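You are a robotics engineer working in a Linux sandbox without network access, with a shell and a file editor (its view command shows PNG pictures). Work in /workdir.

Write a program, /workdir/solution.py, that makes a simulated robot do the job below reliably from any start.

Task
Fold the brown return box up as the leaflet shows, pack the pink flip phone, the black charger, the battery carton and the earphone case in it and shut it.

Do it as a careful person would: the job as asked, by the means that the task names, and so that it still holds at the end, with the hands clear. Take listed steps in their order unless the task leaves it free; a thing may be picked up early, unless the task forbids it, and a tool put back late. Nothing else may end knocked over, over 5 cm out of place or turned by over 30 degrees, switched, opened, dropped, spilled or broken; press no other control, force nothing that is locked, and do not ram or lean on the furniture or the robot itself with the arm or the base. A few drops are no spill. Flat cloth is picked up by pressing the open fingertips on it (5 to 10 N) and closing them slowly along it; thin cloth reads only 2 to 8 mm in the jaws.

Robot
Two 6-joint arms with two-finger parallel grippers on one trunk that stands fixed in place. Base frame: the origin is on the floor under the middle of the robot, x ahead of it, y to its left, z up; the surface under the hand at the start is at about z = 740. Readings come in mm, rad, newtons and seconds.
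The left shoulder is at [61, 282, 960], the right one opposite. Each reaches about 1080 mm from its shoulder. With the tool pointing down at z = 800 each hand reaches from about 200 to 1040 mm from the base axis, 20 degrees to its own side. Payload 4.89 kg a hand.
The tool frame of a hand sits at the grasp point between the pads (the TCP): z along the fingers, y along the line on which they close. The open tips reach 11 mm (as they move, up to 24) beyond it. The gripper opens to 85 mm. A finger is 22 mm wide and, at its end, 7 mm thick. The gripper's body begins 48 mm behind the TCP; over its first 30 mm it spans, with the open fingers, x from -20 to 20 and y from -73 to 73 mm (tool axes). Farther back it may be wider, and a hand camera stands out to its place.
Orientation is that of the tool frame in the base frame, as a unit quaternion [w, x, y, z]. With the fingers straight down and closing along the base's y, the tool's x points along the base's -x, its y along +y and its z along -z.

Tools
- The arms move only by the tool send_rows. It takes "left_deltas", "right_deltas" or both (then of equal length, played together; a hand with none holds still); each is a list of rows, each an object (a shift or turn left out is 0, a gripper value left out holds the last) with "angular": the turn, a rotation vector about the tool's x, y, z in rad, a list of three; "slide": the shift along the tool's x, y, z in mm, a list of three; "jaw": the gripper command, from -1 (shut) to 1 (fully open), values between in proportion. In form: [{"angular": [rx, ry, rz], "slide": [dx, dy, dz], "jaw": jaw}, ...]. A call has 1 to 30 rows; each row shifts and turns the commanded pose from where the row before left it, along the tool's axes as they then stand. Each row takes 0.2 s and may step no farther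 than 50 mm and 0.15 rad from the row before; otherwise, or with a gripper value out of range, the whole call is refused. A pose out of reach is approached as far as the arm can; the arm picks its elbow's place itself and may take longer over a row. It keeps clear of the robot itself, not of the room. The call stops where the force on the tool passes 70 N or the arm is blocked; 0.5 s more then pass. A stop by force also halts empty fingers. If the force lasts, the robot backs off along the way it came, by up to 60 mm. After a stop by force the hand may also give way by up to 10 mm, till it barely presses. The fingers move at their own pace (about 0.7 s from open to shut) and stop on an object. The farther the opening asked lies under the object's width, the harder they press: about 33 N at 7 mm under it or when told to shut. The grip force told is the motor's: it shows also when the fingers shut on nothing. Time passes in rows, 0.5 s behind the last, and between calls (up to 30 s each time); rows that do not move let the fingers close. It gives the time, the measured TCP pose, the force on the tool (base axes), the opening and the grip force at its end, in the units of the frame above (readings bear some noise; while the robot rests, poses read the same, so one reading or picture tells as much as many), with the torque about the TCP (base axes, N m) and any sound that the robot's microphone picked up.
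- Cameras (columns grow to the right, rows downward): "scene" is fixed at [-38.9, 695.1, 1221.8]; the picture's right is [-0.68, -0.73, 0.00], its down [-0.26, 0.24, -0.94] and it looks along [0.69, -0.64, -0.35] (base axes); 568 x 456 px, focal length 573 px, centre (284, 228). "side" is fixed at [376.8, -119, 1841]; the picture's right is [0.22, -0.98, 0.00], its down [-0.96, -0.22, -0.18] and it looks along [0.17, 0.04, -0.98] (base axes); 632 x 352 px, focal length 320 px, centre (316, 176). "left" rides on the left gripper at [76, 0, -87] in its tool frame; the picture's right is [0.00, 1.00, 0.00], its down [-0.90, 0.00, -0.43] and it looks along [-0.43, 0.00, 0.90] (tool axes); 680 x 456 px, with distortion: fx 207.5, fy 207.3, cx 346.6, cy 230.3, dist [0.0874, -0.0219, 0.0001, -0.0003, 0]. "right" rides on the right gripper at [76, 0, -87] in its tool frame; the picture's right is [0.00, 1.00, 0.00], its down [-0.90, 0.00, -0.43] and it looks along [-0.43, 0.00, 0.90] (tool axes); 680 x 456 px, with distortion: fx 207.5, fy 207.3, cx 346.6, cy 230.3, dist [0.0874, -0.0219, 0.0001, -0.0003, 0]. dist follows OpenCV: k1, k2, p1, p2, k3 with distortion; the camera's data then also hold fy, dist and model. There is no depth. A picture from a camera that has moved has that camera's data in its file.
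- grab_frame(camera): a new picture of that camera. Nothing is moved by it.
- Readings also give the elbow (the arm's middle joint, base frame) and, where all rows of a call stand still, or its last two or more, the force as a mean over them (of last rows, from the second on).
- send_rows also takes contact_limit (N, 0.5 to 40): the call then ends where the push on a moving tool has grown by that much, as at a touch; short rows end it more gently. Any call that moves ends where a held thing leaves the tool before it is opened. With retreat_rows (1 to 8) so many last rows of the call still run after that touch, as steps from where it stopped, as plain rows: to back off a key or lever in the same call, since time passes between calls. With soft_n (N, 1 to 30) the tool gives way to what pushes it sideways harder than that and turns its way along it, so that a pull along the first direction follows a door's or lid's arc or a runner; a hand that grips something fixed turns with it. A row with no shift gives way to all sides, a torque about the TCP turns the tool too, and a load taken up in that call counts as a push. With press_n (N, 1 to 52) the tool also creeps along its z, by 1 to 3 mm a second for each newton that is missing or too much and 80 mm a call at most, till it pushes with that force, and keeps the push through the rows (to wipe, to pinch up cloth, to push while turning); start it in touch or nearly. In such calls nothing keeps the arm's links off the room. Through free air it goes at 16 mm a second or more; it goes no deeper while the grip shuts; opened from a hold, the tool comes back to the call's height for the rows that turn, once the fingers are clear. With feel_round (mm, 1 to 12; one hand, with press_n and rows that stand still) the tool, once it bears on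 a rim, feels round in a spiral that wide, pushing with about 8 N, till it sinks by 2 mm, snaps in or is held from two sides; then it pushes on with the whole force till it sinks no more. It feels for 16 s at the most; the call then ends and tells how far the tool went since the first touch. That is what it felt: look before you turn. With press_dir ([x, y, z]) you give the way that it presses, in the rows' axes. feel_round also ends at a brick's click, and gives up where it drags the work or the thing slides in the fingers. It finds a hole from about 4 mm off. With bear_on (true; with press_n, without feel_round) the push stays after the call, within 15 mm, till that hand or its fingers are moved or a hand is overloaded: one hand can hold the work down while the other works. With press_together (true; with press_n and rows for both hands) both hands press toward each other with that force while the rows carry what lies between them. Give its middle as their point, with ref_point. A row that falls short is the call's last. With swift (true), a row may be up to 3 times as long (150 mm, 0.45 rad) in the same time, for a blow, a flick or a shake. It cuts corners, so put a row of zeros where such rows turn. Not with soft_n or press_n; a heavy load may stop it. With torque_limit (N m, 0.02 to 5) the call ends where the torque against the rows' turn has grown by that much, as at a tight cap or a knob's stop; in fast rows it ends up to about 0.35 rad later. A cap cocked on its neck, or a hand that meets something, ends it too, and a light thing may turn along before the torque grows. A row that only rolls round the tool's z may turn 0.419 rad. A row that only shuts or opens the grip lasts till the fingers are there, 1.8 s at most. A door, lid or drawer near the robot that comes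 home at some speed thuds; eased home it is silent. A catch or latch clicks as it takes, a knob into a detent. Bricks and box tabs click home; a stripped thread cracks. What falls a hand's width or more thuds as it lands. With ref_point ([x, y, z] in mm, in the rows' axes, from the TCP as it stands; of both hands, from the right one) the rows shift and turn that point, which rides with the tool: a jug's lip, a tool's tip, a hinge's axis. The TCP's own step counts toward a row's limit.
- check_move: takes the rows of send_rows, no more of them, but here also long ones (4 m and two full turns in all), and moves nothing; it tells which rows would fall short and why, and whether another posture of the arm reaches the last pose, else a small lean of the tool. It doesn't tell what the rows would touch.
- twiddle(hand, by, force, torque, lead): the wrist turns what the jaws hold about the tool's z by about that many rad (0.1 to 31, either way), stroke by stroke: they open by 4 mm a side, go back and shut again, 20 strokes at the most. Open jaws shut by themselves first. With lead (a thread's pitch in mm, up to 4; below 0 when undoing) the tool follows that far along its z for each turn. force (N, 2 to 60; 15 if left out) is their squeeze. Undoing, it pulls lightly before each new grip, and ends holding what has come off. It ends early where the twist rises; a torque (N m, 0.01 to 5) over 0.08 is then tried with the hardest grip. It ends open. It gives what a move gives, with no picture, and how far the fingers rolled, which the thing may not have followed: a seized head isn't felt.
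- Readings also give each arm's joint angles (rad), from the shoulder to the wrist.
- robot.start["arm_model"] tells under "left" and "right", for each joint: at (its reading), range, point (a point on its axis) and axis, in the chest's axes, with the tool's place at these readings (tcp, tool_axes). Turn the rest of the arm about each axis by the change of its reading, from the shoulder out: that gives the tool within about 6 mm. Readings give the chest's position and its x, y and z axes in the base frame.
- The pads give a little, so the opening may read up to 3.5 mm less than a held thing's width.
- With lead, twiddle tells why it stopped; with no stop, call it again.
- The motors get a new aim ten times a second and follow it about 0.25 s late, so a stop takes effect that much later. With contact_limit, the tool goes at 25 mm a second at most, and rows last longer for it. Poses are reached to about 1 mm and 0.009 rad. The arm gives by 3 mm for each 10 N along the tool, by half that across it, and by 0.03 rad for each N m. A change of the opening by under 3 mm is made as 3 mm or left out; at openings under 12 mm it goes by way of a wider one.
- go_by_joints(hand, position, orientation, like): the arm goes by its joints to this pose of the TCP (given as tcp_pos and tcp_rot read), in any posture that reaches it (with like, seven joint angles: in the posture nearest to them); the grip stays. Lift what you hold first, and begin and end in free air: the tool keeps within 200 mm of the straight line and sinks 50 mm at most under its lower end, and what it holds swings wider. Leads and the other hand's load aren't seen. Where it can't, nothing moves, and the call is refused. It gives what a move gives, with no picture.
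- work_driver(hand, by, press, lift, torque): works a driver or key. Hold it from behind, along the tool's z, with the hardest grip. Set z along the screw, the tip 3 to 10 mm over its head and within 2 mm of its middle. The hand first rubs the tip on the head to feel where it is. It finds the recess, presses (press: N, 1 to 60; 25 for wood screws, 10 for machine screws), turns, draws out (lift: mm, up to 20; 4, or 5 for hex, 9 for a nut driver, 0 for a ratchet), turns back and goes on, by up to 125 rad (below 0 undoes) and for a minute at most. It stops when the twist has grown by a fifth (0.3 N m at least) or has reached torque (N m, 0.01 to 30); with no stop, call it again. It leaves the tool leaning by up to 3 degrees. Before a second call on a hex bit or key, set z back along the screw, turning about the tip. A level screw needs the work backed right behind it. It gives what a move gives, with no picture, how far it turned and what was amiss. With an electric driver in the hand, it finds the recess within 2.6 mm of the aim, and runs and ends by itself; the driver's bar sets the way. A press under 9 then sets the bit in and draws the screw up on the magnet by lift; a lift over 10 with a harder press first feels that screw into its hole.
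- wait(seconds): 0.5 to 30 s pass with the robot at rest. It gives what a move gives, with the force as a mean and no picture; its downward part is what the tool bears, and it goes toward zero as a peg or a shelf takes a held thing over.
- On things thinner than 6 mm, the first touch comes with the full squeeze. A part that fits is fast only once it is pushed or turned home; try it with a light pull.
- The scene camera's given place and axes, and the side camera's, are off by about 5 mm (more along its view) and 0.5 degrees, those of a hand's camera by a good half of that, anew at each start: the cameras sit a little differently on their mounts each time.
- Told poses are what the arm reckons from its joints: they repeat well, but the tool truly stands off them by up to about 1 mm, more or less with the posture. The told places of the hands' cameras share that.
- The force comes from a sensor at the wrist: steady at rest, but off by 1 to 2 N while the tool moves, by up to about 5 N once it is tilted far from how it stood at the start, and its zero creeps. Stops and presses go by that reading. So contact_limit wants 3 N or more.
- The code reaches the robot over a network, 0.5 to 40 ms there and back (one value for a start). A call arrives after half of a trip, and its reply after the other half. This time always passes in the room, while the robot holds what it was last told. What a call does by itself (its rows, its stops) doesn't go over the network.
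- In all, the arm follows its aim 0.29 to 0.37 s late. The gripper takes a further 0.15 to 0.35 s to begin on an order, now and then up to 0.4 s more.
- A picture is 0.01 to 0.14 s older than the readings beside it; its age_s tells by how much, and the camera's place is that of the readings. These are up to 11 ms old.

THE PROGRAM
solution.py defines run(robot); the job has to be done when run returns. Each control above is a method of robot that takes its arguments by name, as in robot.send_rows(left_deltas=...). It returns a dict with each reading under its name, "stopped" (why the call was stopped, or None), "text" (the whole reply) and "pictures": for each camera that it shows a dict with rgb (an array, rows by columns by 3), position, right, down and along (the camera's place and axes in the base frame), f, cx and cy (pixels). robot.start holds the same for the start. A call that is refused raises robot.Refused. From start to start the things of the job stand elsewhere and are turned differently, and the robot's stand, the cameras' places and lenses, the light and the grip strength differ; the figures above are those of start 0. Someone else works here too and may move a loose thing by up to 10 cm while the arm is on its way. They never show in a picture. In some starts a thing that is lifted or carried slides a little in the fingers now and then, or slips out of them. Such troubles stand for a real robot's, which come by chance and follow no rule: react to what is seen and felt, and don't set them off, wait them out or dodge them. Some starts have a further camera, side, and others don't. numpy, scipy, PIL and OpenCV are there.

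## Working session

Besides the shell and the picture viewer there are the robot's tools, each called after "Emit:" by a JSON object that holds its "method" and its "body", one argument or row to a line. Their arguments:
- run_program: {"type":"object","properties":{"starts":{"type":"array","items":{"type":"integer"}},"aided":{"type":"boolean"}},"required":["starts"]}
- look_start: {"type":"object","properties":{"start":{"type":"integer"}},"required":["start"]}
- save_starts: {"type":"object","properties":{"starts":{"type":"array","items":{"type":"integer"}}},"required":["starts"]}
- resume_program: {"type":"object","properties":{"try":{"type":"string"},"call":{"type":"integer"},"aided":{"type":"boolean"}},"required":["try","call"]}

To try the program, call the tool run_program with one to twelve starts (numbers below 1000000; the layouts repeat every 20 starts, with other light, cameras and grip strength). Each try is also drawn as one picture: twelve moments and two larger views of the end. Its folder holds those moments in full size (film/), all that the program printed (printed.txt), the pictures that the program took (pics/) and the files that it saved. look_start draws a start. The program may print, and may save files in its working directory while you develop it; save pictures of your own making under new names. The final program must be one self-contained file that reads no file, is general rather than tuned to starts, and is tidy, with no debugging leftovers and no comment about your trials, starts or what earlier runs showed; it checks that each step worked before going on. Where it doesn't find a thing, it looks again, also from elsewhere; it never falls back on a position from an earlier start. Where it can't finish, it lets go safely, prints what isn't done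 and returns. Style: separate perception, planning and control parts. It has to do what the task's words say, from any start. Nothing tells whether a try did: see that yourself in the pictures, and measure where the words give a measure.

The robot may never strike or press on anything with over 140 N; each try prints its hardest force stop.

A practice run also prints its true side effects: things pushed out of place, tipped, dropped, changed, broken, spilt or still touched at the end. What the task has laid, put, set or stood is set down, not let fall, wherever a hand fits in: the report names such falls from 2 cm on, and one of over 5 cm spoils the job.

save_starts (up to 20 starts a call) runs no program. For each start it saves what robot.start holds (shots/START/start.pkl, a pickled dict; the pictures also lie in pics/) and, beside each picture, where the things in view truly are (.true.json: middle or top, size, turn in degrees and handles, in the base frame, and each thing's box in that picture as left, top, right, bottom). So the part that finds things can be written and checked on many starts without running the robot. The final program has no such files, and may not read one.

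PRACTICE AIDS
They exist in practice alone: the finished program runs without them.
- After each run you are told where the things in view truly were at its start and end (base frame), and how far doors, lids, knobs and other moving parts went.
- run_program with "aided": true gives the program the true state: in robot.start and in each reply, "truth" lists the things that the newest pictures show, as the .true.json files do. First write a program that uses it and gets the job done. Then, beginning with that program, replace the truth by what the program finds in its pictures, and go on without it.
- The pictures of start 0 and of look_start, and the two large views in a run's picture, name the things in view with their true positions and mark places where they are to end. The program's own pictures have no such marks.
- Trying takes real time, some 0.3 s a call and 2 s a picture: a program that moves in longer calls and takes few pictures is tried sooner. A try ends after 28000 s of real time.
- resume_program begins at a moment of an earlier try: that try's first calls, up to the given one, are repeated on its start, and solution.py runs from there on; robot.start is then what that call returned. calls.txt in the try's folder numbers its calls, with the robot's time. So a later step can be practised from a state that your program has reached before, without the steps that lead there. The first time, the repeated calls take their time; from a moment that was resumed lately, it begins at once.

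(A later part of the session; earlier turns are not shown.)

```bash
cd /workdir && cat src/p0_geometry.py src/p3_control.py
```

```text
"""Fold the return box, pack the four things into it and shut it.

Parts: geometry (shapes of the box, the things and the hands), perception, planning, control
and the job itself. Lengths are in mm and angles in degrees.

The box frame has its origin on the table under the middle of the base panel, X along the long
side (to the right as seen from the front wall), Y toward the lid and Z up.
"""
import re
from collections import namedtuple
from contextlib import suppress
from functools import partial

import cv2
import numpy as np
from scipy.spatial.transform import Rotation

# ======================================================================================
# Geometry
# ======================================================================================

TABLE_Z = 740.0
LEFT, RIGHT = -1, 1
HAND = {LEFT: 'left', RIGHT: 'right'}
EX, EZ = np.eye(3)[[0, 2]]

HALF = 1.25        # half the card's thickness
SIDE_X = 91.5      # creases of the sides
WING_X = 87.5      # creases of the lid wings
END_Y = 66.5       # creases of the front and back walls
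WALL = 43.0        # height of a wall from crease to crease
LID = 123.0        # depth of the lid
FLAP = 34.5        # width of the lid flap
WING = 35.0        # width of a lid wing
RIM = 46.0         # height of the folded tray


def vec(*values):
    return np.array(values, float)


def unit(v):
    return np.asarray(v, float) / np.linalg.norm(v)


def turn(axis, angle):
    return Rotation.from_rotvec(unit(axis) * np.radians(angle)).as_matrix()


def cos_sin(angle):
    return np.cos(np.radians(angle)), np.sin(np.radians(angle))


def wrap(angle, period=360.0):
    return (angle + period / 2) % period - period / 2


def bearing(v):
    return np.degrees(np.arctan2(v[1], v[0]))


def rectangle(x0, x1, y0, y1):
    return [(x0, y0), (x1, y0), (x1, y1), (x0, y1)]


def flat_frame(x, y, yaw, z=0.0):
    """Origin and axes of a thing that lies level, z above the table."""
    c, s = cos_sin(yaw)
    return vec(x, y, TABLE_Z + z), np.array([[c, -s, 0], [s, c, 0], [0, 0, 1]])


def placed(points, state):
    """Points (x, y) of a thing's own frame in the base frame."""
    origin, axes = flat_frame(state['x'], state['y'], state['yaw'])
    return np.array(points, float) @ axes[:2, :2].T + origin[:2]


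class Prism:
    """A convex polygon drawn out from z0 to z1, kept as points along the rims of its two faces.
    Unless it is closed, its last side has no rim points."""

    def __init__(self, polygon, z0, z1, spacing=6.0, closed=True):
        corners = np.array(polygon, float)
        points, tangents = [], []
        for a, b in zip(corners, np.roll(corners, -1, 0) if closed else corners[1:]):
            n = max(1, round(np.linalg.norm(b - a) / spacing))
            points += [a + (b - a) * (i + 0.5) / n for i in range(n)]
            tangents += [unit(b - a)] * n

        def faces(xy):
            return np.vstack([np.column_stack([xy, np.full(len(xy), z)]) for z in (z0, z1)])

        self.rim = faces(np.array(points))
        self.tangents = np.tile(np.column_stack([tangents, np.zeros(len(points))]), (2, 1))
        self.hull = np.vstack([faces(corners), self.rim])


Panel = namedtuple('Panel', 'parent pivot axis shape')


def blank_panels():
    """The panels of the flat blank, each after its parent. A positive angle folds a panel up."""
    panels = {}

    def add(name, parent, pivot, outward, polygon):
        panels[name] = Panel(parent, vec(*pivot, HALF), np.cross(vec(*outward, 0), EZ),
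                             Prism(polygon, 0, 2 * HALF))

    add('base', None, (0, 0), (1, 0), rectangle(-SIDE_X, SIDE_X, -END_Y, END_Y))
    add('front', 'base', (0, -END_Y), (0, -1), rectangle(-91.5, 91.5, -110, -END_Y))
    add('top', 'front', (0, -110), (0, -1), rectangle(-89, 89, -117, -110))
    add('inner', 'top', (0, -117), (0, -1), [(-88, -117), (-86, -157), (86, -157), (88, -117)])
    add('back', 'base', (0, END_Y), (0, 1), rectangle(-91.5, 91.5, END_Y, END_Y + WALL))
    add('lid', 'back', (0, END_Y + WALL), (0, 1), rectangle(-WING_X, WING_X, END_Y + WALL, 232.5))
    add('flap', 'lid', (0, 232.5), (0, 1), [(-82, 232.5), (82, 232.5), (72, 267), (-72, 267)])
    for s, side in HAND.items():
        def mirrored(polygon):
            return [(s * x, y) for x, y in polygon]

        add(f'{side} side', 'base', (s * SIDE_X, 0), (s, 0),
            mirrored(rectangle(SIDE_X, SIDE_X + WALL, -63.5, 63.5)))
        add(f'{side} front ear', f'{side} side', (0, -63.5), (0, -1),
            mirrored([(93, -63.5), (132.7, -63.5), (132.7, -101), (120.5, -119), (93, -119)]))
        add(f'{side} back ear', f'{side} side', (0, 63.5), (0, 1),
            mirrored([(93, 63.5), (132.7, 63.5), (132.7, 97), (121.5, 113.7), (93, 113.7)]))
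        add(f'{side} wing', 'lid', (s * WING_X, 0), (s, 0),
            mirrored([(WING_X, 112), (109, 132), (122.2, 154), (122.2, 213.5), (WING_X, 226.5)]))
        add(f'{side} tab', 'inner', (0, -157), (0, -1), mirrored(rectangle(35, 68, -160, -157)))
    return panels


PANELS = blank_panels()


def box_solids(state):
    """Each panel as (shape, origin, axes) for a state of x, y, yaw and crease angles."""
    frames = {None: flat_frame(state['x'], state['y'], state['yaw'])}
    for name, panel in PANELS.items():
        origin, axes = frames[panel.parent]
        if state.get(name):
            folded = axes @ turn(panel.axis, state[name])
            origin, axes = origin + (axes - folded) @ panel.pivot, folded
        frames[name] = origin, axes
    return [(panel.shape, *frames[name]) for name, panel in PANELS.items()]


class Thing(namedtuple('Thing', 'name colour size patch marks')):
    """A thing to pack: its size, the patch of colour by which it is known, and dark marks
    (x, y, z, half width, half length) that tell its two ends apart."""

    def solids(self, state):
        return [(self.patch, *flat_frame(state['x'], state['y'], state['yaw'], state.get('z', 0)))]

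    def spun(self, state, angle):
        """The state turned about the middle of the patch."""
        middle = (self.patch.hull.min(0) + self.patch.hull.max(0))[:2] / 2
        yaw = wrap(state['yaw'] + angle)
        x, y = placed(middle, state) - placed(middle, dict(x=0, y=0, yaw=yaw))
        return dict(state, x=x, y=y, yaw=yaw)

    def footprint(self, state):
        width, length, _ = self.size
        return placed(rectangle(-width / 2, width / 2, -length / 2, length / 2), state)


PHONE = Thing('pink flip phone', 'pink', (44, 93, 18),
              Prism([(-22, 43), (-22, -43.5), (-19, -46.5), (19, -46.5), (22, -43.5), (22, 43)], 1, 17.5, 3, False),
              [(0, 17, 18, 9, 4)])
CHARGER = Thing('black charger', 'black', (36, 60, 22), Prism(rectangle(-18, 18, -14, 30), 1, 21.5, 2),
                [(-9.7, -24, 11, 2, 4), (9.7, -24, 11, 2, 4)])
BATTERY = Thing('battery carton', 'blue', (40, 58, 17), Prism(rectangle(-20, 20, 12, 29), 16.8, 17, 1.5),
                [(0, -18, 17, 11, 4)])
CASE = Thing('earphone case', 'teal', (46, 46, 20),
             Prism([22.7 * vec(*cos_sin(a)) for a in range(0, 360, 10)], 2, 18.5, 4), [])
THINGS = (PHONE, CHARGER, BATTERY, CASE)


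def tip_reach(gap):
    """How far the fingertips stand beyond the TCP."""
    return float(np.interp(gap, [0, 20, 40, 50, 60, 85], [24.2, 24.3, 22.7, 21.2, 19.1, 11.2]))


def hand_blocks(gap):
    """Convex point clouds, in the tool frame, that cover a gripper and its camera."""
    tip, g = tip_reach(gap), gap / 2

    def block(*slices):
        rings = [[(x, y, z) for x in (-half, 0, half) for y in (y0, (y0 + y1) / 2, y1)]
                 for z, half, y0, y1 in slices]
        return np.linspace(*np.array(rings, float), 12).reshape(-1, 3)

    blocks = [block((-72, 40, -42, 42), (-260, 45, -45, 45)),
              block((-78, 28, -36, 36), (-132, 28, -36, 36)) + vec(84, 0, 0)]
    for s in HAND:
        blocks += [block((tip + 2, 13, s * (g - 2), s * (g + 9)), (tip - 40, 13, s * (g - 2), s * (g + 16))),
                   block((tip - 36, 22, s * (g - 2), s * (g + 18)), (tip - 52, 22, s * (g - 8), s * (g + 35))),
                   block((tip - 52, 22, s * (g - 12), s * (g + 35)), (-90, 22, 0, s * (g / 2 + 50)))]
    return blocks


# ======================================================================================
# Control
# ======================================================================================

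class Trouble(Exception):
    """A step did not go as planned; it may be tried again."""


def fill_in(start, way, step):
    """Poses one row apart along a way, with a short rest at each sharp change of direction."""
    poses, last_stride = [], None
    for goal in way:
        twist = Rotation.from_matrix(start.axes.T @ goal.axes).as_rotvec()
        angle, tip = np.linalg.norm(twist), start.tcp + 24 * start.axes[:, 2]
        shift = goal.tcp + 24 * goal.axes[:, 2] - tip
        n = int(np.ceil(max(1, (np.linalg.norm(shift) + 24 * angle) / step - 1e-6, angle / 0.14)))
        bend = 0 if last_stride is None else np.linalg.norm(shift / n - last_stride)
        poses += poses[-1:] * (int(bend > 14) + int(bend > 35))
        for i in range(1, n + 1):
            axes = start.axes @ Rotation.from_rotvec(twist * i / n).as_matrix()
            poses.append(Pose(tip + shift * i / n - 24 * axes[:, 2], axes, goal.gap))
        start, last_stride = goal, shift / n
    return poses


def jaw_command(gap):
    return float(np.clip(gap / 42.5 - 1, -1, 1))


class Arms:
    """Moves the hands through poses and keeps track of what they were last told."""

    def __init__(self, robot):
        self.robot = robot
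        self.reading = robot.start
        self.aim = {hand: self.pose(hand) for hand in HAND}
        self.carrying = None
        self.clicks = 0

    def listen(self, reply):
        """Counts the clicks that a reply tells of, and hands it on."""
        self.clicks += str(reply.get('heard')).count('click')
        return reply

    def pose(self, hand):
        name = HAND[hand]
        w, x, y, z = self.reading[f'{name}_tcp_rot']
        return Pose(vec(*self.reading[f'{name}_tcp_pos']), Rotation.from_quat([x, y, z, w]).as_matrix(),
                    self.reading[f'{name}_finger_gap'])

    def force(self, hand):
        return vec(*self.reading[f'{HAND[hand]}_force'])

    def grip_force(self, hand):
        return self.reading[f'{HAND[hand]}_grip_force']

    def rows(self, hand, poses):
        rows = []
        for pose in poses:
            last, self.aim[hand] = self.aim[hand], pose
            rows.append({'slide': (last.axes.T @ (pose.tcp - last.tcp)).tolist(),
                         'angular': Rotation.from_matrix(last.axes.T @ pose.axes).as_rotvec().tolist()})
            if pose.gap is not None:
                rows[-1]['jaw'] = jaw_command(pose.gap)
        return rows

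    def move(self, ways, frame=BASE_FRAME, step=45, **limits):
        """Moves each hand along its way. Returns whether a contact_limit ended the move early."""
        paths = {hand: fill_in(self.aim[hand], [in_base(pose, frame) for pose in way], step)
                 for hand, way in ways.items()}
        count = max(map(len, paths.values()))
        paths = {hand: path + path[-1:] * (count - len(path)) for hand, path in paths.items()}
        for first in range(0, count, 30):
            rows = {f'{HAND[hand]}_deltas': self.rows(hand, path[first:first + 30]) for hand, path in paths.items()}
            try:
                self.reading = self.listen(self.robot.send_rows(**rows, **limits))
            except self.robot.Refused as refusal:
                self.aim = {hand: self.pose(hand) for hand in HAND}
                raise Trouble(f'the move was refused: {refusal}') from refusal
            stopped = self.reading['stopped']
            if not stopped:
                for hand in paths:
                    self.check_arrival(hand)
                continue
            before, self.aim = self.aim, {hand: self.pose(hand) for hand in HAND}
            if 'held thing left' in stopped and not self.carrying:
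                row = re.search(r'row (\d+)', stopped)
                done = min(first + (int(row.group(1)) if row else 1), count - 1)
                return self.go_on(before, {hand: path[done:] for hand, path in paths.items()}, step, limits)
            if 'contact_limit' in limits and 'held thing left' not in stopped:
                return True
            raise Trouble(stopped)
        return False

    def go_on(self, before, rest, step, limits):
        """Fingers that lose touch with the card stop the call and slacken both hands: a hand that
        was pressing presses again, and the move is finished."""
        for hand in HAND:
            if hand not in rest and np.linalg.norm(before[hand].tcp - self.aim[hand].tcp) > 2:
                self.move({hand: [before[hand]._replace(gap=None)]}, step=5)
        return self.move(rest, step=min(step + 3, 45), **limits)

    def check_arrival(self, hand):
        """A pose that the arm cannot reach is given up silently; the aim then follows the hand."""
        pose, load = self.pose(hand), np.linalg.norm(self.force(hand))
        miss = np.linalg.norm(pose.tcp - self.aim[hand].tcp)
        skew = Rotation.from_matrix(pose.axes.T @ self.aim[hand].axes).magnitude()
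        short = miss > 8 + 0.5 * load or skew > 0.06 + 0.004 * load
        if short or (load < 2.5 and (miss > 2.5 or skew > 0.03)):
            dev('resync', HAND[hand], round(miss, 1), round(skew, 3), round(load, 1))
            self.aim[hand] = pose
        if short:
            raise Trouble(f'the {HAND[hand]} hand fell short of its goal')

    def travel(self, goals, height, frame=BASE_FRAME, step=45):
        """Brings hands above their goals, with the fingertips at least height above the table."""
        self.move({hand: crossing(hand, self.aim[hand], in_base(goal, frame), height)
                   for hand, goal in goals.items()}, step=step)

    def set_gap(self, hand, gap):
        """Opens or shuts the fingers and returns the opening that they reach."""
        self.reading = self.listen(self.robot.send_rows(**{f'{HAND[hand]}_deltas': [{'jaw': jaw_command(gap)}]}))
        return self.pose(hand).gap

    def wait(self, seconds):
        self.reading = self.listen(self.robot.wait(seconds=seconds))


class Eyes:
    """Takes pictures with the hand cameras."""

    def __init__(self, arms):
        self.arms = arms
        self.cameras = {hand: Camera() for hand in HAND}
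        self.table = None

    def look(self, *hands):
        views = []
        for hand in hands:
            picture = self.arms.listen(self.arms.robot.grab_frame(camera=HAND[hand]))['pictures'][HAND[hand]]
            views.append(View(picture, self.cameras[hand], [self.arms.pose(each) for each in HAND]))
            if self.table:
                views[-1].keep_to(self.table)
        return views
```

```bash
cd /workdir && cat src/p2_planning.py; cat w/build.py; cat src/z_dev.py; cat w/sum.sh; cat w/ed.py
```

```text
# ======================================================================================
# Planning
# ======================================================================================

Pose = namedtuple('Pose', 'tcp axes gap')     # a gap of None leaves the fingers as they are
FRONT, BACK = (0, -1), (0, 1)
BASE_FRAME = (np.zeros(3), np.eye(3))


def box_frame(state):
    return flat_frame(state['x'], state['y'], state['yaw'])


def in_base(pose, frame):
    origin, axes = frame
    return Pose(origin + axes @ pose.tcp, axes @ pose.axes, pose.gap)


def pointing(camera, lean=0.0, toward=None):
    """Tool axes with the fingers down, the camera on the given side and the wrist leaning."""
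    x = unit(vec(*camera, 0))
    upright = np.column_stack([x, np.cross(-EZ, x), -EZ])
    return turn(np.cross(EZ, x if toward is None else vec(*toward, 0)), lean) @ upright


def tip_at(point, axes, gap, across=0.0, along=0.0):
    """The pose that puts a point of the fingertips' plane (in the tool's x and y) at a place."""
    return Pose(vec(*point) - axes @ vec(across, along, tip_reach(gap)), axes, gap)


def raised(pose, height):
    return pose._replace(tcp=pose.tcp + height * EZ)


def wrist_spin(hand, pose):
    """The turn of the hand about the vertical, counted from the middle of the wrist's range."""
    return wrap(bearing(-pose.axes[:, 0]) - bearing(pose.tcp[:2] - (61, -282 * hand)))


def crossing(hand, start, goal, height):
    """A way in the base frame: up till the fingertips clear a height, round within the wrist's
    range, and on to the place above the goal."""
    def lifted(pose):
        return raised(pose, max(0.0, TABLE_Z + height + 24 - pose.tcp[2]))

    first, last = lifted(start)._replace(gap=None), lifted(goal)
    way = [first] if first.tcp[2] > start.tcp[2] + 1 else []
    swing = wrist_spin(hand, last) - wrist_spin(hand, first)
    if abs(swing) > 120:
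        middle = first._replace(tcp=(first.tcp + last.tcp) / 2)
        half = wrist_spin(hand, first) + swing / 2 - wrist_spin(hand, middle)
        way.append(Pose(middle.tcp, turn(EZ, half) @ pointing(first.axes[:2, 0]), goal.gap))
    return way + [last]


def standing_panels(box):
    """Ground plan and height of each panel that stands off the table."""
    for shape, origin, axes in box_solids(box):
        points = shape.hull @ axes.T + origin
        top = points[:, 2].max() - TABLE_Z
        if top > 5:
            yield cv2.convexHull(np.float32(points[:, :2]))[:, 0], top


def box_height(box):
    return max((top for _, top in standing_panels(box)), default=2 * HALF)


def viewpoint(hand, box, focus, height):
    """A hand's pose with its camera over a Y of the box; from beyond the lid it looks back."""
    x, y = placed((0, focus), box)
    camera = unit((1, -hand) if focus > END_Y + WALL + LID else (-1, 0))
    return tip_at((x - 76 * camera[0], y - 90 * hand, TABLE_Z + height), pointing(camera), 0)


# ---- Folding strokes, in the box frame ----

class Crease:
    """Poses of the closed fingers that raise a panel which lies flat beyond a crease."""

    def __init__(self, place, outward, width):
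        self.place, self.outward, self.width = vec(*place, 0), vec(*outward, 0), width
        self.axes = pointing(outward, -4)

    def at(self, out, z):
        return tip_at(self.place + out * self.outward + z * EZ, self.axes, 0, across=-11)

    def measure(self, tcp, axes):
        """Distance beyond the crease and height of the fingers' leading edge."""
        edge = tcp + axes @ vec(-11, 0, tip_reach(0)) - self.place
        return edge @ self.outward, edge[2]

    def on_edge(self, angle, preload, drop):
        c, s = cos_sin(angle)
        return self.at(self.width * c + HALF * s - preload, HALF + self.width * s - HALF * c - drop)

    def on_face(self, angle, radius):
        c, s = cos_sin(angle)
        return self.at(radius * c + HALF * s, HALF + radius * s - HALF * c)

    def to_edge(self, preload):
        """Along the table to the panel's edge, and preload past it."""
        return [self.at(self.width + 4, -1)] * 2 + [self.at(self.width - preload, -1)]

    def lift(self, preload, loosened):
        """Lifts the edge by friction; a loosened panel stands off the table and goes higher."""
        heights, drop = ((1.5, 3, 5, 7, 9, 11.5, 14, 16), 3) if loosened else ((1, 2, 3, 4.3, 5.7, 7), 0.5)
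        way = [self.on_edge(np.degrees(np.arcsin((z + drop) / self.width)), preload, drop) for z in heights]
        return [self.at(self.width - preload, -1)] * 2 + way

    def back_off(self, height):
        return [self.at(self.width + 4, height)] * 3

    def stand_up(self, preload):
        """From the end of the second lift till the panel is nearly upright."""
        first = np.degrees(np.arcsin(19 / self.width))
        angles = np.linspace(first + 4, 70, 7)
        shares = np.minimum((angles - first) / 22, 1)
        return [self.on_edge(angle, preload + share * (3 - preload), 3 + 4 * share)
                for angle, share in zip(angles, shares)]

    def bend(self, fold):
        return [self.on_face(angle, self.width - 9) for angle in np.linspace(85, fold, (fold - 85) // 12 + 2)]

    def leave(self, fold):
        way = [self.on_face(angle, self.width - 9) for angle in ((fold + 95) / 2, 95)]
        return way + [self.at(0.6 * self.width, 70)]


def holding(place, toward, lean):
    """Parted fingertips resting on a flat panel."""
    return tip_at((*place, 2 * HALF + 11 * cos_sin(lean)[1]), pointing(toward, lean), 40)


def holding_rim(x):
    """Parted fingertips resting on the top of the front wall, leaning clear of the lid."""
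    return tip_at((x, -62, RIM + 2.5), pointing(FRONT, 25), 40, across=-11)


def ear_strokes(side, end):
    """Start, stroke and exit of the hand that turns an ear in and bends it back against its side."""
    def outside(x, y, z=10):
        axes = pointing(FRONT, 18, (side, 0))
        return Pose(vec(side * x, end * y, z) - 22 * axes[:, 2], axes, 0)

    def inside(x, y, gap, z=14):
        return Pose(vec(side * (x + gap / 2), end * y, z + 22), pointing(FRONT), gap)

    def round_corner(angle):
        c, s = cos_sin(angle)
        return inside(95 - 38 * s, 63.5 + 38 * c, 50 if angle <= 90 else 7 + 38 * s)

    push = [outside(115, 99), outside(100, 100), outside(85, 99), outside(72, 95)]
    bend = [inside(66, 92, 25)] + [round_corner(angle) for angle in (55, 70, 85, 100, 115, 130)]
    bend += [inside(71, 30, 32), inside(72, 23, 28)] + [inside(80.5, 23, 13)] * 4
    leave = [inside(74, y, 21) for y in (23, 23, 8, -8, -8)] + [inside(74, -8, 21, 74)]
    return outside(140, 97), push, bend, leave


def front_wall_strokes(crease):
    """Pushes the front wall upright and creases its top; and the exit."""
    def over_top(angle):
        (c, s), (c_half, s_half) = cos_sin(angle), cos_sin(angle / 2)
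        return crease.at(HALF * c - 7 * s_half - 33 * s, 44.75 + 7 * c_half + 33 * c + HALF * s)

    way = [crease.on_face(80, 83), crease.on_face(90, 83)] + [over_top(angle) for angle in (20, 45, 65, 85)]
    return way, [over_top(60), over_top(30), crease.at(10, 100), crease.at(40, 110)]


def roll_strokes(bent):
    """One finger rolls the inner wall over and down while the other backs the front wall; an
    inner wall that is bent already is met lower down.
    Returns the start, the strokes with their step lengths, and the exit."""
    def astride(inner, outer, gap=None):
        span, middle = vec(*inner) - outer, (vec(*inner) + outer) / 2
        pose = tip_at((-10, *middle), pointing((-1, 0), bearing(span), FRONT), np.linalg.norm(span))
        return pose if gap is None else pose._replace(gap=gap)

    strokes = [([astride((-115, 70), (-165, 52))], 20)]
    if bent:
        strokes += [([astride((-76, 62), (-120, 45))], 12), ([astride((-52, 52), (-88, 37))], 8),
                    ([astride((-33, 40), (-69, 27))], 6)]
    else:
        strokes += [([astride((-75, 77), (-125, 59)), astride((-52, 73), (-102, 55))], 14),
                    ([astride((-38, 62), (-88, 44)), astride((-32, 52), (-82, 34))], 12),
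                    ([astride((-32, 49), (-69, 35)), astride((-33, 40), (-69, 27))], 6)]
    strokes += [([astride((-33, 30), (-68.5, 20)), astride((-35, 20), (-68.5, 14))], 6),
                ([astride((-38, 12), (-68.5, 9)), astride((-41, 6), (-68.5, 6))], 4)]
    strokes += [([astride((y, 5.5), (-68, 5.5))] * 2, 6) for y in (-45, -49, -53, -57)]
    strokes += [([astride((-58, 5.5), (-68, 5.5), 0)] * 5, 6)]
    return astride((-115, 110), (-165, 92)), strokes, astride((-53, 70), (-73, 70))


def lid_point(back, lid, along=LID, outward=HALF):
    """Y and Z of a point on the lid's outer face, for the angles of the back wall and the lid."""
    (c, s), (c_lid, s_lid) = cos_sin(back), cos_sin(back + lid)
    return END_Y + WALL * c + along * c_lid + outward * s_lid, HALF + WALL * s + along * s_lid - outward * c_lid


def wing_grip(angle, height, gap):
    """The right hand astride the standing right wing, with lid and back wall raised by an angle."""
    pivot, swing = vec(0, END_Y, HALF), turn(EX, angle)
    return tip_at(pivot + swing @ (vec(WING_X, 190, HALF + height) - pivot), swing @ pointing(FRONT), gap)


def back_wall_strokes():
    """The right hand reaches in from the side, under the sprung lid, and stands the back wall up.
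    Returns the start, the way under the lid, the lift and the exit."""
    axes = pointing(FRONT, 50, (1, 0))

    def rod(x, y, z):
        return tip_at((x, y, z), axes, 0, across=11, along=7 * np.sign(axes[2, 1]))

    def behind(back, lid, along):
        y, z = lid_point(back, lid, along)
        return rod(76.5, y, z - 14.6 * max(cos_sin(back + lid)[0], 0))

    lift = [behind(*stage) for stage in ((20, 0, 80), (30, 1, 78), (40, 3, 75), (50, 5, 70),
                                         (60, 7, 65), (70, 9, 60), (80, 11, 55), (90, 13, 50))]
    y, z = lid_point(90, 13, 50)
    return rod(125, 178, 14), [rod(76.5, 178, 14)], lift, [rod(125, y + 20, z), rod(150, y + 20, z + 30)]


def behind_lid(y, z, lean, gap):
    """The right hand behind the lid, with the outer edge of its front finger at y and z."""
    return tip_at((10, y, z), pointing((1, 0), lean, BACK), gap, along=gap / 2 + 7)


def lid_strokes():
    """Start and strokes, with their step lengths, that bring the lid well over the tray."""
    def on_lid(lid, along, lean, gap):
        return behind_lid(*lid_point(91, lid, along), lean, gap)

    strokes = [([behind_lid(184, 92, 12, 0), behind_lid(150, 115, 14, 0), behind_lid(110, 131, 14, 0)], 12),
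               ([on_lid(5, 95, 14, 0), on_lid(20, 92, 15, 20), on_lid(35, 88, 18, 45)], 12),
               ([on_lid(46, 82, 23, 66)], 8), ([on_lid(52, 78, 25, 66), on_lid(56, 75, 26, 66)], 6)]
    return behind_lid(220, 92, 10, 0), strokes


def lid_ajar(opening):
    """One finger on the lid, which stands open by an angle, the other behind the back wall."""
    y, z = lid_point(90, 90 - opening, 70)
    return behind_lid(y, z, bearing((68.2 - y, z - 38)), 66)


def tucking(y, z):
    return tip_at((-15, y, z), pointing(FRONT, 10), 0, across=-11)


def on_flap(flap, opening):
    """The left fingers behind the flap's edge, kept above the front wall."""
    y, z = lid_point(90, 90 - opening, LID, 0)
    c, s = cos_sin(180 - opening + flap)
    y, z = y + FLAP * c + HALF * s, z + FLAP * s - HALF * c
    height = max(z - 12, RIM + 3)
    return tucking(y + (z - height) * 0.176, height)


# ---- Where the box is worked on, and where the things wait ----

WORK_ZONES = (rectangle(-168, 168, -192, 300), rectangle(0, 190, 135, 220))
BLANK_HULL = cv2.convexHull(np.vstack([p.shape.hull[:, :2] for p in PANELS.values()]).astype(np.float32))[:, 0]
BLANK_MIDDLE = (0, 53)


def overlap(a, b):
    return cv2.intersectConvexConvex(np.float32(a), np.float32(b))[0] > 0


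def inflated(polygon, margin):
    ring = [margin * vec(*cos_sin(angle)) for angle in range(0, 360, 45)]
    return cv2.convexHull(np.float32([point + shift for point in polygon for shift in ring]))[:, 0]


def work_place(table, state):
    """Square to the robot, with the lid within reach and short of the leaflet."""
    return dict(x=min(table.front + 130, 565), y=float(np.clip(state['y'], -70, 90)), yaw=-90.0)


def well_placed(table, state):
    goal = work_place(table, state)
    return (abs(state['x'] - goal['x']) < 18 and abs(state['y'] - goal['y']) < 15
            and abs(wrap(state['yaw'] - goal['yaw'])) < 5)


def slide_path(state, goal):
    """Poses of the box on its way to the goal: first toward the robot, then round and across."""
    start, end = placed(BLANK_MIDDLE, state), placed(BLANK_MIDDLE, goal)
    drawn = vec(min(start[0], end[0]), start[1])
    swing = wrap(goal['yaw'] - state['yaw'])
    stages = [(start + (drawn - start) * t, state['yaw']) for t in (0, 0.5)]
    stages += [(drawn + (end - drawn) * t, state['yaw'] + swing * t)
               for t in np.linspace(0, 1, 2 + int(abs(swing) / 8))]
    path = []
    for middle, yaw in stages:
        x, y = middle - placed(BLANK_MIDDLE, dict(x=0, y=0, yaw=yaw))
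        path.append(dict(x=x, y=y, yaw=yaw))
    return path


def leftward_side(state):
    """The side of the box that faces the left arm."""
    return RIGHT if cos_sin(state['yaw'])[1] > 0 else LEFT


def needed_room(table, state):
    """Convex areas of the table that the box and the fingers will pass over."""
    if well_placed(table, state):
        return [placed(zone, state) for zone in WORK_ZONES]
    goal, side = work_place(table, state), leftward_side(state)
    areas = [placed(zone, goal) for zone in WORK_ZONES] + [placed(rectangle(0, side * 175, -25, 25), state)]
    return areas + [inflated(placed(BLANK_HULL, pose), 10) for pose in slide_path(state, goal)]


def parking_place(thing, state, room, others, table):
    """The nearest pose that is clear of the needed room and leaves space for the fingers."""
    xs = np.arange(table.front + 70, min(table.front + 380, 800), 15)
    ys = np.arange(table.right + 70, table.left - 70, 15)
    places = sorted(((x, y) for x in xs for y in ys), key=lambda p: np.hypot(p[0] - state['x'], p[1] - state['y']))
    for x, y in places:
        pose = dict(state, x=x, y=y)
        outline = thing.footprint(pose)
        if not (any(overlap(inflated(outline, 20), area) for area in room)
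                or any(overlap(inflated(outline, 32), other) for other in others)):
            return pose
    return None


# ---- Gripping and packing ----

# Direction of the line on which the fingers close and the grip point, both in the thing's frame;
# the width there, and how far under that width the fingers are sent. A thing is packed by the
# first of its grips; the others serve to get it out of a tight spot.
Grip = namedtuple('Grip', 'direction point width squeeze')
GRIPS = {PHONE.name: [Grip(0, (0, y), 44, 8) for y in (0, 22, -22)],
         CHARGER.name: [Grip(0, (0, y), 36, 8) for y in (8, 22, -6)],
         BATTERY.name: [Grip(90, (0, 0), 58, 4)] + [Grip(0, (0, y), 40, 4) for y in (0, 15, -15)],
         CASE.name: [Grip(None, (0, 0), 46, 8)]}
TIP_CLEARANCE = 5.0
OVER_RIM = RIM + 9

# Middle of each thing in the box, whether the fingers close along Y there, and the Y along which
# it is carried in, over a part of the base that is still empty.
Slot = namedtuple('Slot', 'x y along_y lane')
SLOTS = {PHONE.name: Slot(-32, -17, True, -17), CHARGER.name: Slot(49.5, -21, True, 22),
         BATTERY.name: Slot(-38, 30.5, False, 30.5), CASE.name: Slot(42, 26, False, 26)}


def choose_grip(hand, thing, state, obstacles, box):
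    """The best grip and its pose in the base frame: fingers clear of the obstacles, the camera
    clear of a raised lid and the wrist near the middle of its range."""
    obstacles = obstacles + [plan for plan, _ in standing_panels(box)]
    lid = placed(rectangle(-100, 100, 60, 230), box) if box.get('back') else None
    choices = []
    for rank, grip in enumerate(GRIPS[thing.name]):
        x, y = placed(grip.point, state)
        lines = np.arange(0, 180, 15.0) if grip.direction is None else [state['yaw'] + grip.direction]
        for camera in (line + quarter for line in lines for quarter in (90, -90)):
            pose = tip_at((x, y, TABLE_Z + state['z'] + TIP_CLEARANCE), pointing(cos_sin(camera)), grip.width)
            frame = dict(x=x, y=y, yaw=camera)
            cost = 500 * (rank > 0) + 20 * rank + abs(wrist_spin(hand, pose) - 20 * hand)
            cost += 80 * (lid is not None and overlap(placed(rectangle(0, 115, -38, 38), frame), lid))
            for margin, penalty in ((1, 3000), (6, 600), (12, 200)):
                reach = grip.width / 2 + 10 + margin
                fingers = placed(rectangle(-11 - margin / 2, 11 + margin / 2, -reach, reach), frame)
                cost += penalty * any(overlap(fingers, obstacle) for obstacle in obstacles)
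            choices.append((cost, grip, pose))
    return min(choices, key=lambda choice: choice[0])[1:]


def carried(held, gripped, state):
    """The hand's pose that brings a thing, gripped in the state held, into another state."""
    (origin, axes), (new_origin, new_axes) = (flat_frame(s['x'], s['y'], s['yaw'], s['z']) for s in (held, state))
    swing = new_axes @ axes.T
    return Pose(new_origin + swing @ (gripped.tcp - origin), swing @ gripped.axes, None)


def packed_state(hand, thing, held, gripped, box):
    """The thing's state in its slot, turned so that the camera faces away from the lid."""
    slot = SLOTS[thing.name]
    camera = box['yaw'] + bearing((hand, 0) if slot.along_y else FRONT)
    yaw = held['yaw'] + camera - bearing(gripped.axes[:, 0])
    if thing.marks:
        yaw -= wrap(yaw - box['yaw'], 90)
    x, y = placed((slot.x, slot.y), box)
    return dict(x=x, y=y, yaw=yaw, z=2 * HALF)


def way_in(slot, held, gripped, goal, box):
    """Low over the table to the slot's lane, up beside the box, and along the lane to above the goal."""
    x, _ = in_box_frame((held['x'], held['y']), box)
    beside, within = (goal._replace(tcp=vec(*placed((at, slot.lane), box), goal.tcp[2])) for at in (x, slot.x))
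    low = 32 if abs(x) > 150 else OVER_RIM
    return [raised(gripped, low), raised(beside, low)] + [raised(pose, OVER_RIM) for pose in (beside, within, goal)]


def in_box_frame(points, box):
    origin, axes = box_frame(box)
    return (np.asarray(points) - origin[:2]) @ axes[:2, :2]


def floor_height(state, box):
    x, y = in_box_frame((state['x'], state['y']), box)
    return 2 * HALF if abs(x) < SIDE_X and abs(y) < END_Y else 0.0


def lies_inside(thing, state, box):
    """Whether a thing lies on the base, clear of where the wings and the flap come down."""
    x, y = in_box_frame(thing.footprint(state) if thing.marks else placed(thing.patch.hull[:, :2], state), box).T
    return abs(x).max() < 84 and y.min() > -51 and y.max() < 58
"""build.py [final] | [stop=prefix] [ck=path]"""
import sys,glob,pickle,base64
a=dict(x.split('=',1) if '=' in x else (x,1) for x in sys.argv[1:])
s=''.join(open(f).read() for f in sorted(glob.glob('/workdir/src/p*.py')))
if 'final' in a:
    s=''.join(l for l in s.splitlines(True) if not l.lstrip().startswith('dev('))
else:
    s+=open('/workdir/src/z_dev.py').read()+f"\nSTOP={a.get('stop')!r}\nRESUME=None\n"
    if 'ck' in a: s+=f"import base64\nRESUME=pickle.loads(base64.b64decode({base64.b64encode(open(a['ck'],'rb').read())!r}))\n"
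    if 'extra' in a: s+=open(a['extra']).read()
open('/workdir/solution.py','w').write(s); compile(s,'solution.py','exec')


# ---------------- development harness ----------------
import pickle, os
np.set_printoptions(precision=1, suppress=True, linewidth=200)
LOG = open('log.txt', 'w', buffering=1)
class Spy:
    def __init__(s, r, n0): s.r = r; s.n = n0; s.start = r.start; s.Refused = r.Refused; s.T = {}; s.t = r.start['t']; s.pics = 0
    def __getattr__(s, name):
        def call(**kw):
            out = getattr(s.r, name)(**kw); s.n += 1; s.t = out.get('t', s.t)
            for t in out.get('truth', []): s.T[t['name']] = t
            if name == 'grab_frame': s.last = out
            else:
                extra = [l for l in out['text'].split('\n') if l.split(':')[0] not in out or l.startswith('heard')]
                print(f'   #{s.n} {name[:4]}', *[f"{h[0]}:{vec(*out[h+'_force'])} g{out[h+'_finger_gap']:.1f}" for h in ('left', 'right')], out['stopped'] or '', ' | '.join(extra)[:200], file=LOG)
            return out
        return call
SPY = None; JOB = None
def dev(*a): print(f'[{SPY.n} {SPY.t:.0f}s]', *a, file=LOG)
_print = print
def print(*a, **k):
    if k or a[0].startswith(('Not done', 'The box is')): _print(*a, **k)
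    if not k: dev('!!', *a)
def short(n): return ''.join(w[0] for w in n.split()) if ' ' in n else n[:2]
TN = {'front': 'front wall', 'top': 'wall top', 'inner': 'inner wall', 'back': 'back wall', 'flap': 'lid flap', 'left wing': 'left lid wing', 'right wing': 'right lid wing'}
def compare(tag):
    b = JOB.box; t = SPY.T.get('brown return box'); out = []
    for n in PANELS:
        tt = SPY.T.get('brown return box ' + TN.get(n, n), {}).get('now')
        if b.get(n) or (tt and abs(tt) > 1.5): out.append(f"{short(n)}={b.get(n,0):.0f}" + ('' if tt is None else f'/{tt:.0f}'))
    dev(tag, vec(b['x'], b['y'], b['yaw']), t and ('err', vec(b['x'] - t['centre'][0], b['y'] - t['centre'][1], wrap(b['yaw'] - t['yaw']))), *out)
def things(tag):
    out = []
    for th in THINGS:
        s, t = JOB.things.get(th.name), SPY.T.get(th.name)
        if s and t:
            e = vec(s['x'] - t['centre'][0], s['y'] - t['centre'][1])
            if th.name in JOB.packed and JOB.box.get('lid', 0) < 60:
                b = SPY.T['brown return box']; sl = SLOTS[th.name]
                out.append(f"{th.name.split()[-1]}:{'' if s.get('seen') else 'UNSEEN'} est{e} slot{in_box_frame(t['centre'][:2], dict(x=b['centre'][0], y=b['centre'][1], yaw=b['yaw'])) - (sl.x, sl.y)} z{t['centre'][2]:.0f}")
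            elif np.hypot(*e) > 5 and th.name not in JOB.packed: out.append(f"{th.name.split()[-1]} OFF{e}")
    if out: dev('things', *out)
_look = Eyes.look
def look(self, *hands):
    views = []
    for h in hands:
        views += _look(self, h); p = dict(SPY.last['pictures'][HAND[h]])
        p['rgb'] = cv2.imencode('.png', p['rgb'])[1]
        pickle.dump(dict(pic=p, hand=h, hands=[tuple(self.arms.pose(e)) for e in HAND], truth=dict(SPY.T), box=JOB.box and dict(JOB.box), things=dict(JOB.things),
                         mount=self.cameras[h].mount, white=self.cameras[h].white, table=self.table and tuple(self.table)), open(f'v{SPY.n:04d}.pkl', 'wb'))
    return views
Eyes.look = look
def after(name):
    f = getattr(Job, name)
    def g(self, *a, **k):
        try: return f(self, *a, **k)
        finally:
            if self.box: compare(name)
            if self.box and name == 'inspect': things(name)
    setattr(Job, name, g)
for n in ('inspect', 'confirm_box', 'find_everything'): after(n)
KEYS = ('box', 'things', 'packed', 'holder')
_persist = Job.persist
def persist(self, name, *a, **k):
    global RESUME
    if RESUME:
        if name != RESUME['step']: return True
        RESUME = None
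    if STOP and name.startswith(STOP): return False
    dev('==', name)
    if self.box:
        st = {k: getattr(self, k) for k in KEYS}
        st.update(step=name, n=SPY.n, table=tuple(self.table), aim={h: tuple(p) for h, p in self.arms.aim.items()}, cams={h: (c.mount, c.white) for h, c in self.eyes.cameras.items()})
        pickle.dump(st, open(f'ck{SPY.n:04d}.pkl', 'wb'))
    return _persist(self, name, *a, **k)
Job.persist = persist
_init = Job.__init__
def init(self, robot):
    global JOB
    _init(self, robot); JOB = self
    if RESUME:
        for k in KEYS: setattr(self, k, RESUME[k])
        self.table = self.eyes.table = Table(*RESUME['table']); self.arms.aim = {h: Pose(*p) for h, p in RESUME['aim'].items()}
        for h, (m, w) in RESUME['cams'].items(): self.eyes.cameras[h].mount, self.eyes.cameras[h].white = m, w
Job.__init__ = init
_run = run
def run(robot):
    global SPY
    SPY = Spy(robot, RESUME['n'] if RESUME else 0); _run(SPY); _print(f'{SPY.n} calls {SPY.t:.0f} s')
# sum.sh RUNPREFIX
for d in /workdir/runs/$1_start*; do s=${d##*start}; echo "-- $s: $(grep -c ' lift ' $d/log.txt) lifts, lost: $(awk '/ == /{st=$NF} / lift /{ if ($NF<=3) printf "%s(%s) ", st, $(NF-1)}' $d/log.txt) roll $(grep 'roll gap' $d/log.txt | awk '{printf "%s ",$NF}') $(grep 'scores' $d/log.txt | tail -1 | sed -E 's/.*scores//; s/ +/ /g')"
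grep -E '!!|resync|locate|not confirmed|UNSEEN' $d/log.txt | sed -E 's/ +/ /g; s/np.float(64|32)//g' | cut -c1-140 | grep -v 'The box is folded'
grep ' things .*case:' $d/log.txt | tail -1 | sed -E 's/est\[[^]]*\]//g; s/ +/ /g; s/\[ /[/g; s/.*things//; s/slot//g'
grep ' inspect ' $d/log.txt | tail -1 | grep -oE '(ba|li|fl|lw|rw|in)=[-0-9/]+' | tr '\n' ' '; echo
done
def sub(f,a,b):
    s=open(f).read(); assert a in s,(f,a[:60]); open(f,'w').write(s.replace(a,b))
def between(f,a,b,new):
    s=open(f).read(); i=s.index(a); j=s.index(b,i); open(f,'w').write(s[:i]+new+s[j:])
G,P,L,C,J,Z=['/workdir/src/'+n+'.py' for n in('p0_geometry','p1_perception','p2_planning','p3_control','p4_job','z_dev')]
```

```bash
cd /workdir && for s in 8816 1367 7302; do echo "--- $s"; awk '/== stand up/{f=1} f' runs/044_start$s/log.txt | grep -vE '^   #|fit|scores' | sed -E 's/ +/ /g' | cut -c1-150 | head -24; done; for d in runs/035_start*; do echo "-- $d"; awk '/== stand up/{f=1} /== raise the left wing/{f=0} f' $d/log.txt | grep -E ' edge | lift ' | sed -E 's/ +/ /g; s/^\[[^]]*\]//' | tr '\n' ';' ; echo; done
```

```text
--- 8816
[187 290s] == stand up and lock the front wall
[193 300s] confirm_box [501.4 42.7 -89.7] ('err', array([-4.6, -0.3, 0.3])) ls=88/86 lfe=90/92 lbe=90/91 rs=88/87 rfe=90/92 rbe=90/91
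[196 305s] edge 5.5 [ 0.5 -2.2 -0.4] 2.2
[197 308s] lift False 7.6
[199 311s] edge 8.5 [-0.5 -8.8 0.5] 8.8
[200 314s] lift True 7.2
[206 327s] confirm_box [508.7 43.1 -89.9] ('err', array([0.7, 0.1, 0.1])) fr=50/0 to=33/-0 ls=88/86 lfe=90/92 lbe=90/91 rs=88/87 rfe=90/92 rbe=90/91
[218 348s] roll gap 31.5 0.0
[218 348s] !! stand up and lock the front wall: the inner wall does not lie against the front wall
[224 358s] inspect [508.1 43.7 -89.7] ('err', array([0.1, 0.7, 0.3])) ls=88/86 lfe=90/92 lbe=90/91 rs=88/87 rfe=90/92 rbe=90/91
[230 368s] confirm_box [503.9 43.3 -89.8] ('err', array([-4.1, 0.3, 0.2])) ls=88/86 lfe=90/92 lbe=90/91 rs=88/87 rfe=90/92 rbe=90/91
[233 374s] edge 5.5 [-0.1 0. -0.2] -0.0
[234 376s] lift False 5.2
[236 380s] edge 8.5 [ 0.5 -6.6 -0.7] 6.6
[237 382s] lift True 7.5
[243 395s] confirm_box [510.9 43.9 -89.9] ('err', array([-0.1, -0.1, 0.1])) fr=50/0 to=33/-0 ls=88/86 lfe=90/92 lbe=90/91 rs=88/87 rfe=90/92 rbe=90/91
[255 416s] roll gap 29.0 0.0
[255 416s] !! stand up and lock the front wall: the inner wall does not lie against the front wall
[261 426s] inspect [511.2 44.7 -89.9] ('err', array([0.2, 0.7, 0.1])) ls=88/86 lfe=90/92 lbe=90/91 rs=88/87 rfe=90/92 rbe=90/91
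[267 436s] confirm_box [507.1 43.9 -89.8] ('err', array([-3.9, -0.1, 0.2])) ls=88/86 lfe=90/92 lbe=90/91 rs=88/87 rfe=90/92 rbe=90/91
[270 442s] edge 5.5 [-1.1 -2.7 0.1] 2.7
[271 444s] lift False 8.1
[273 448s] edge 8.5 [ 1.1 -7.3 0. ] 7.3
[274 450s] lift True 7.7
--- 1367
[140 214s] == stand up and lock the front wall
[146 223s] confirm_box [458.7 20.3 -89.9] ('err', array([1.7, 0.3, 0.1])) ls=88/87 lfe=90/91 lbe=90/91 rs=88/87 rfe=90/91 rbe=90/90
[149 228s] edge 5.5 [ -2.7 -12.7 1.8] 12.7
[150 231s] lift False 10.0
[152 234s] edge 5.2 [-0.4 -9.2 0.8] 9.2
[153 236s] lift True 9.5
[159 249s] confirm_box [461.6 20.9 -90.3] ('err', array([-0.4, -0.1, -0.3])) fr=50/50 to=33/32 ls=88/87 lfe=90/91 lbe=90/91 rs=88/87 rfe=90/91 rbe=90/
[171 268s] roll gap 12.9 17.9
[171 268s] !! stand up and lock the front wall: the inner wall does not lie against the front wall
[178 280s] inspect [460.3 21. -89.8] ('err', array([ 0.3, -0. , 0.2])) fr=52/52 to=55/55 in=50/50 ls=88/87 lfe=90/89 lbe=90/91 rs=88/87 rfe=90/89 rbe=
[184 290s] confirm_box [460.3 21.1 -90. ] ('err', array([-0.7, 0.1, 0. ])) fr=52/52 to=55/55 in=50/50 ls=88/87 lfe=90/89 lbe=90/91 rs=88/87 rfe=90/89 
[196 311s] roll gap 14.0 9.1
[200 317s] seat -10 12 [-3.6 7.1 29.7] 2
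[206 326s] inspect [460.4 21.5 -89.9] ('err', array([-0.6, 0.5, 0.1])) fr=90/89 to=90/89 in=90/90 ls=88/89 lfe=90/90 lbe=90/91 rs=88/89 rfe=90/90 rbe=
[207 330s] !! Not done: raise the left wing; raise the right wing; raise the flap; raise the back wall; pack the pink flip phone; pack the black charg
--- 7302
[178 280s] == stand up and lock the front wall
[184 291s] confirm_box [554.4 -69.5 -90.1] ('err', array([ 1.4, 0.5, -0.1])) ls=88/86 lfe=90/92 lbe=90/91 rs=88/87 rfe=90/92 rbe=90/91
[187 296s] edge 5.5 [ -0.1 -11.1 2. ] 11.1
[188 298s] lift False 11.1
[190 302s] edge 5.9 [ -0.5 -11.5 0.7] 11.5
[191 305s] lift True 9.5
[197 318s] confirm_box [557.2 -69.5 -90.5] ('err', array([ 1.2, 0.5, -0.5])) fr=50/50 to=33/33 ls=88/87 lfe=90/92 lbe=90/91 rs=88/87 rfe=90/92 rbe=90/
[211 342s] roll gap 18.9 9.1
[215 350s] seat -10 12 [-2.8 6.3 27.2] 2
[221 358s] inspect [555.3 -69.5 -90.4] ('err', array([-0.7, -0.5, -0.4])) fr=90/89 to=90/90 in=90/89 ls=88/89 lfe=90/90 lbe=90/91 rs=88/89 rfe=90/90 r
[222 363s] !! Not done: raise the left wing; raise the right wing; raise the flap; raise the back wall; pack the pink flip phone; pack the black charg
-- runs/035_start109
 edge 5.5 [ -1.4 -10.4 1.2] 10.4; lift False 8.9; edge 6.1 [-1.3 -9.7 0.4] 9.7; lift True 9.2;
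-- runs/035_start110
 edge 5.5 [ 1.1 -8.5 1.2] 8.5; lift False 9.5; edge 6.9 [ 1.2 -9. 0.2] 9.0; lift True 8.9;
-- runs/035_start111
 edge 5.5 [-0.7 -6.7 1. ] 6.7; lift False 7.3; edge 7.6 [-1. -9.5 0.4] 9.5; lift True 9.4;
-- runs/035_start112
 edge 5.5 [ 0.7 -9.8 2.9] 9.8; lift False 8.1; edge 6.4 [ 0.8 -9.9 0.7] 9.9; lift True 6.9;
-- runs/035_start113
 edge 5.5 [ -0.8 -11.9 1.8] 11.9; lift False 9.7; edge 5.5 [ 0.6 -9.7 0. ] 9.7; lift True 8.5;
-- runs/035_start115
 edge 5.5 [ -1.2 -11.8 1.1] 11.8; lift False 10.6; edge 5.6 [ 1.8 -9.5 0.2] 9.5; lift True 9.2;
-- runs/035_start117
 edge 5.5 [ 1.1 -3.3 1. ] 3.3; lift False 10.1; edge 8.5 [-0.1 -8.7 0.5] 8.7; lift True 9.5;
-- runs/035_start119
 edge 5.5 [ 0.4 -7.6 1.1] 7.6; lift False 7.4; edge 7.3 [-0.4 -9.1 0. ] 9.1; lift True 9.2;
```

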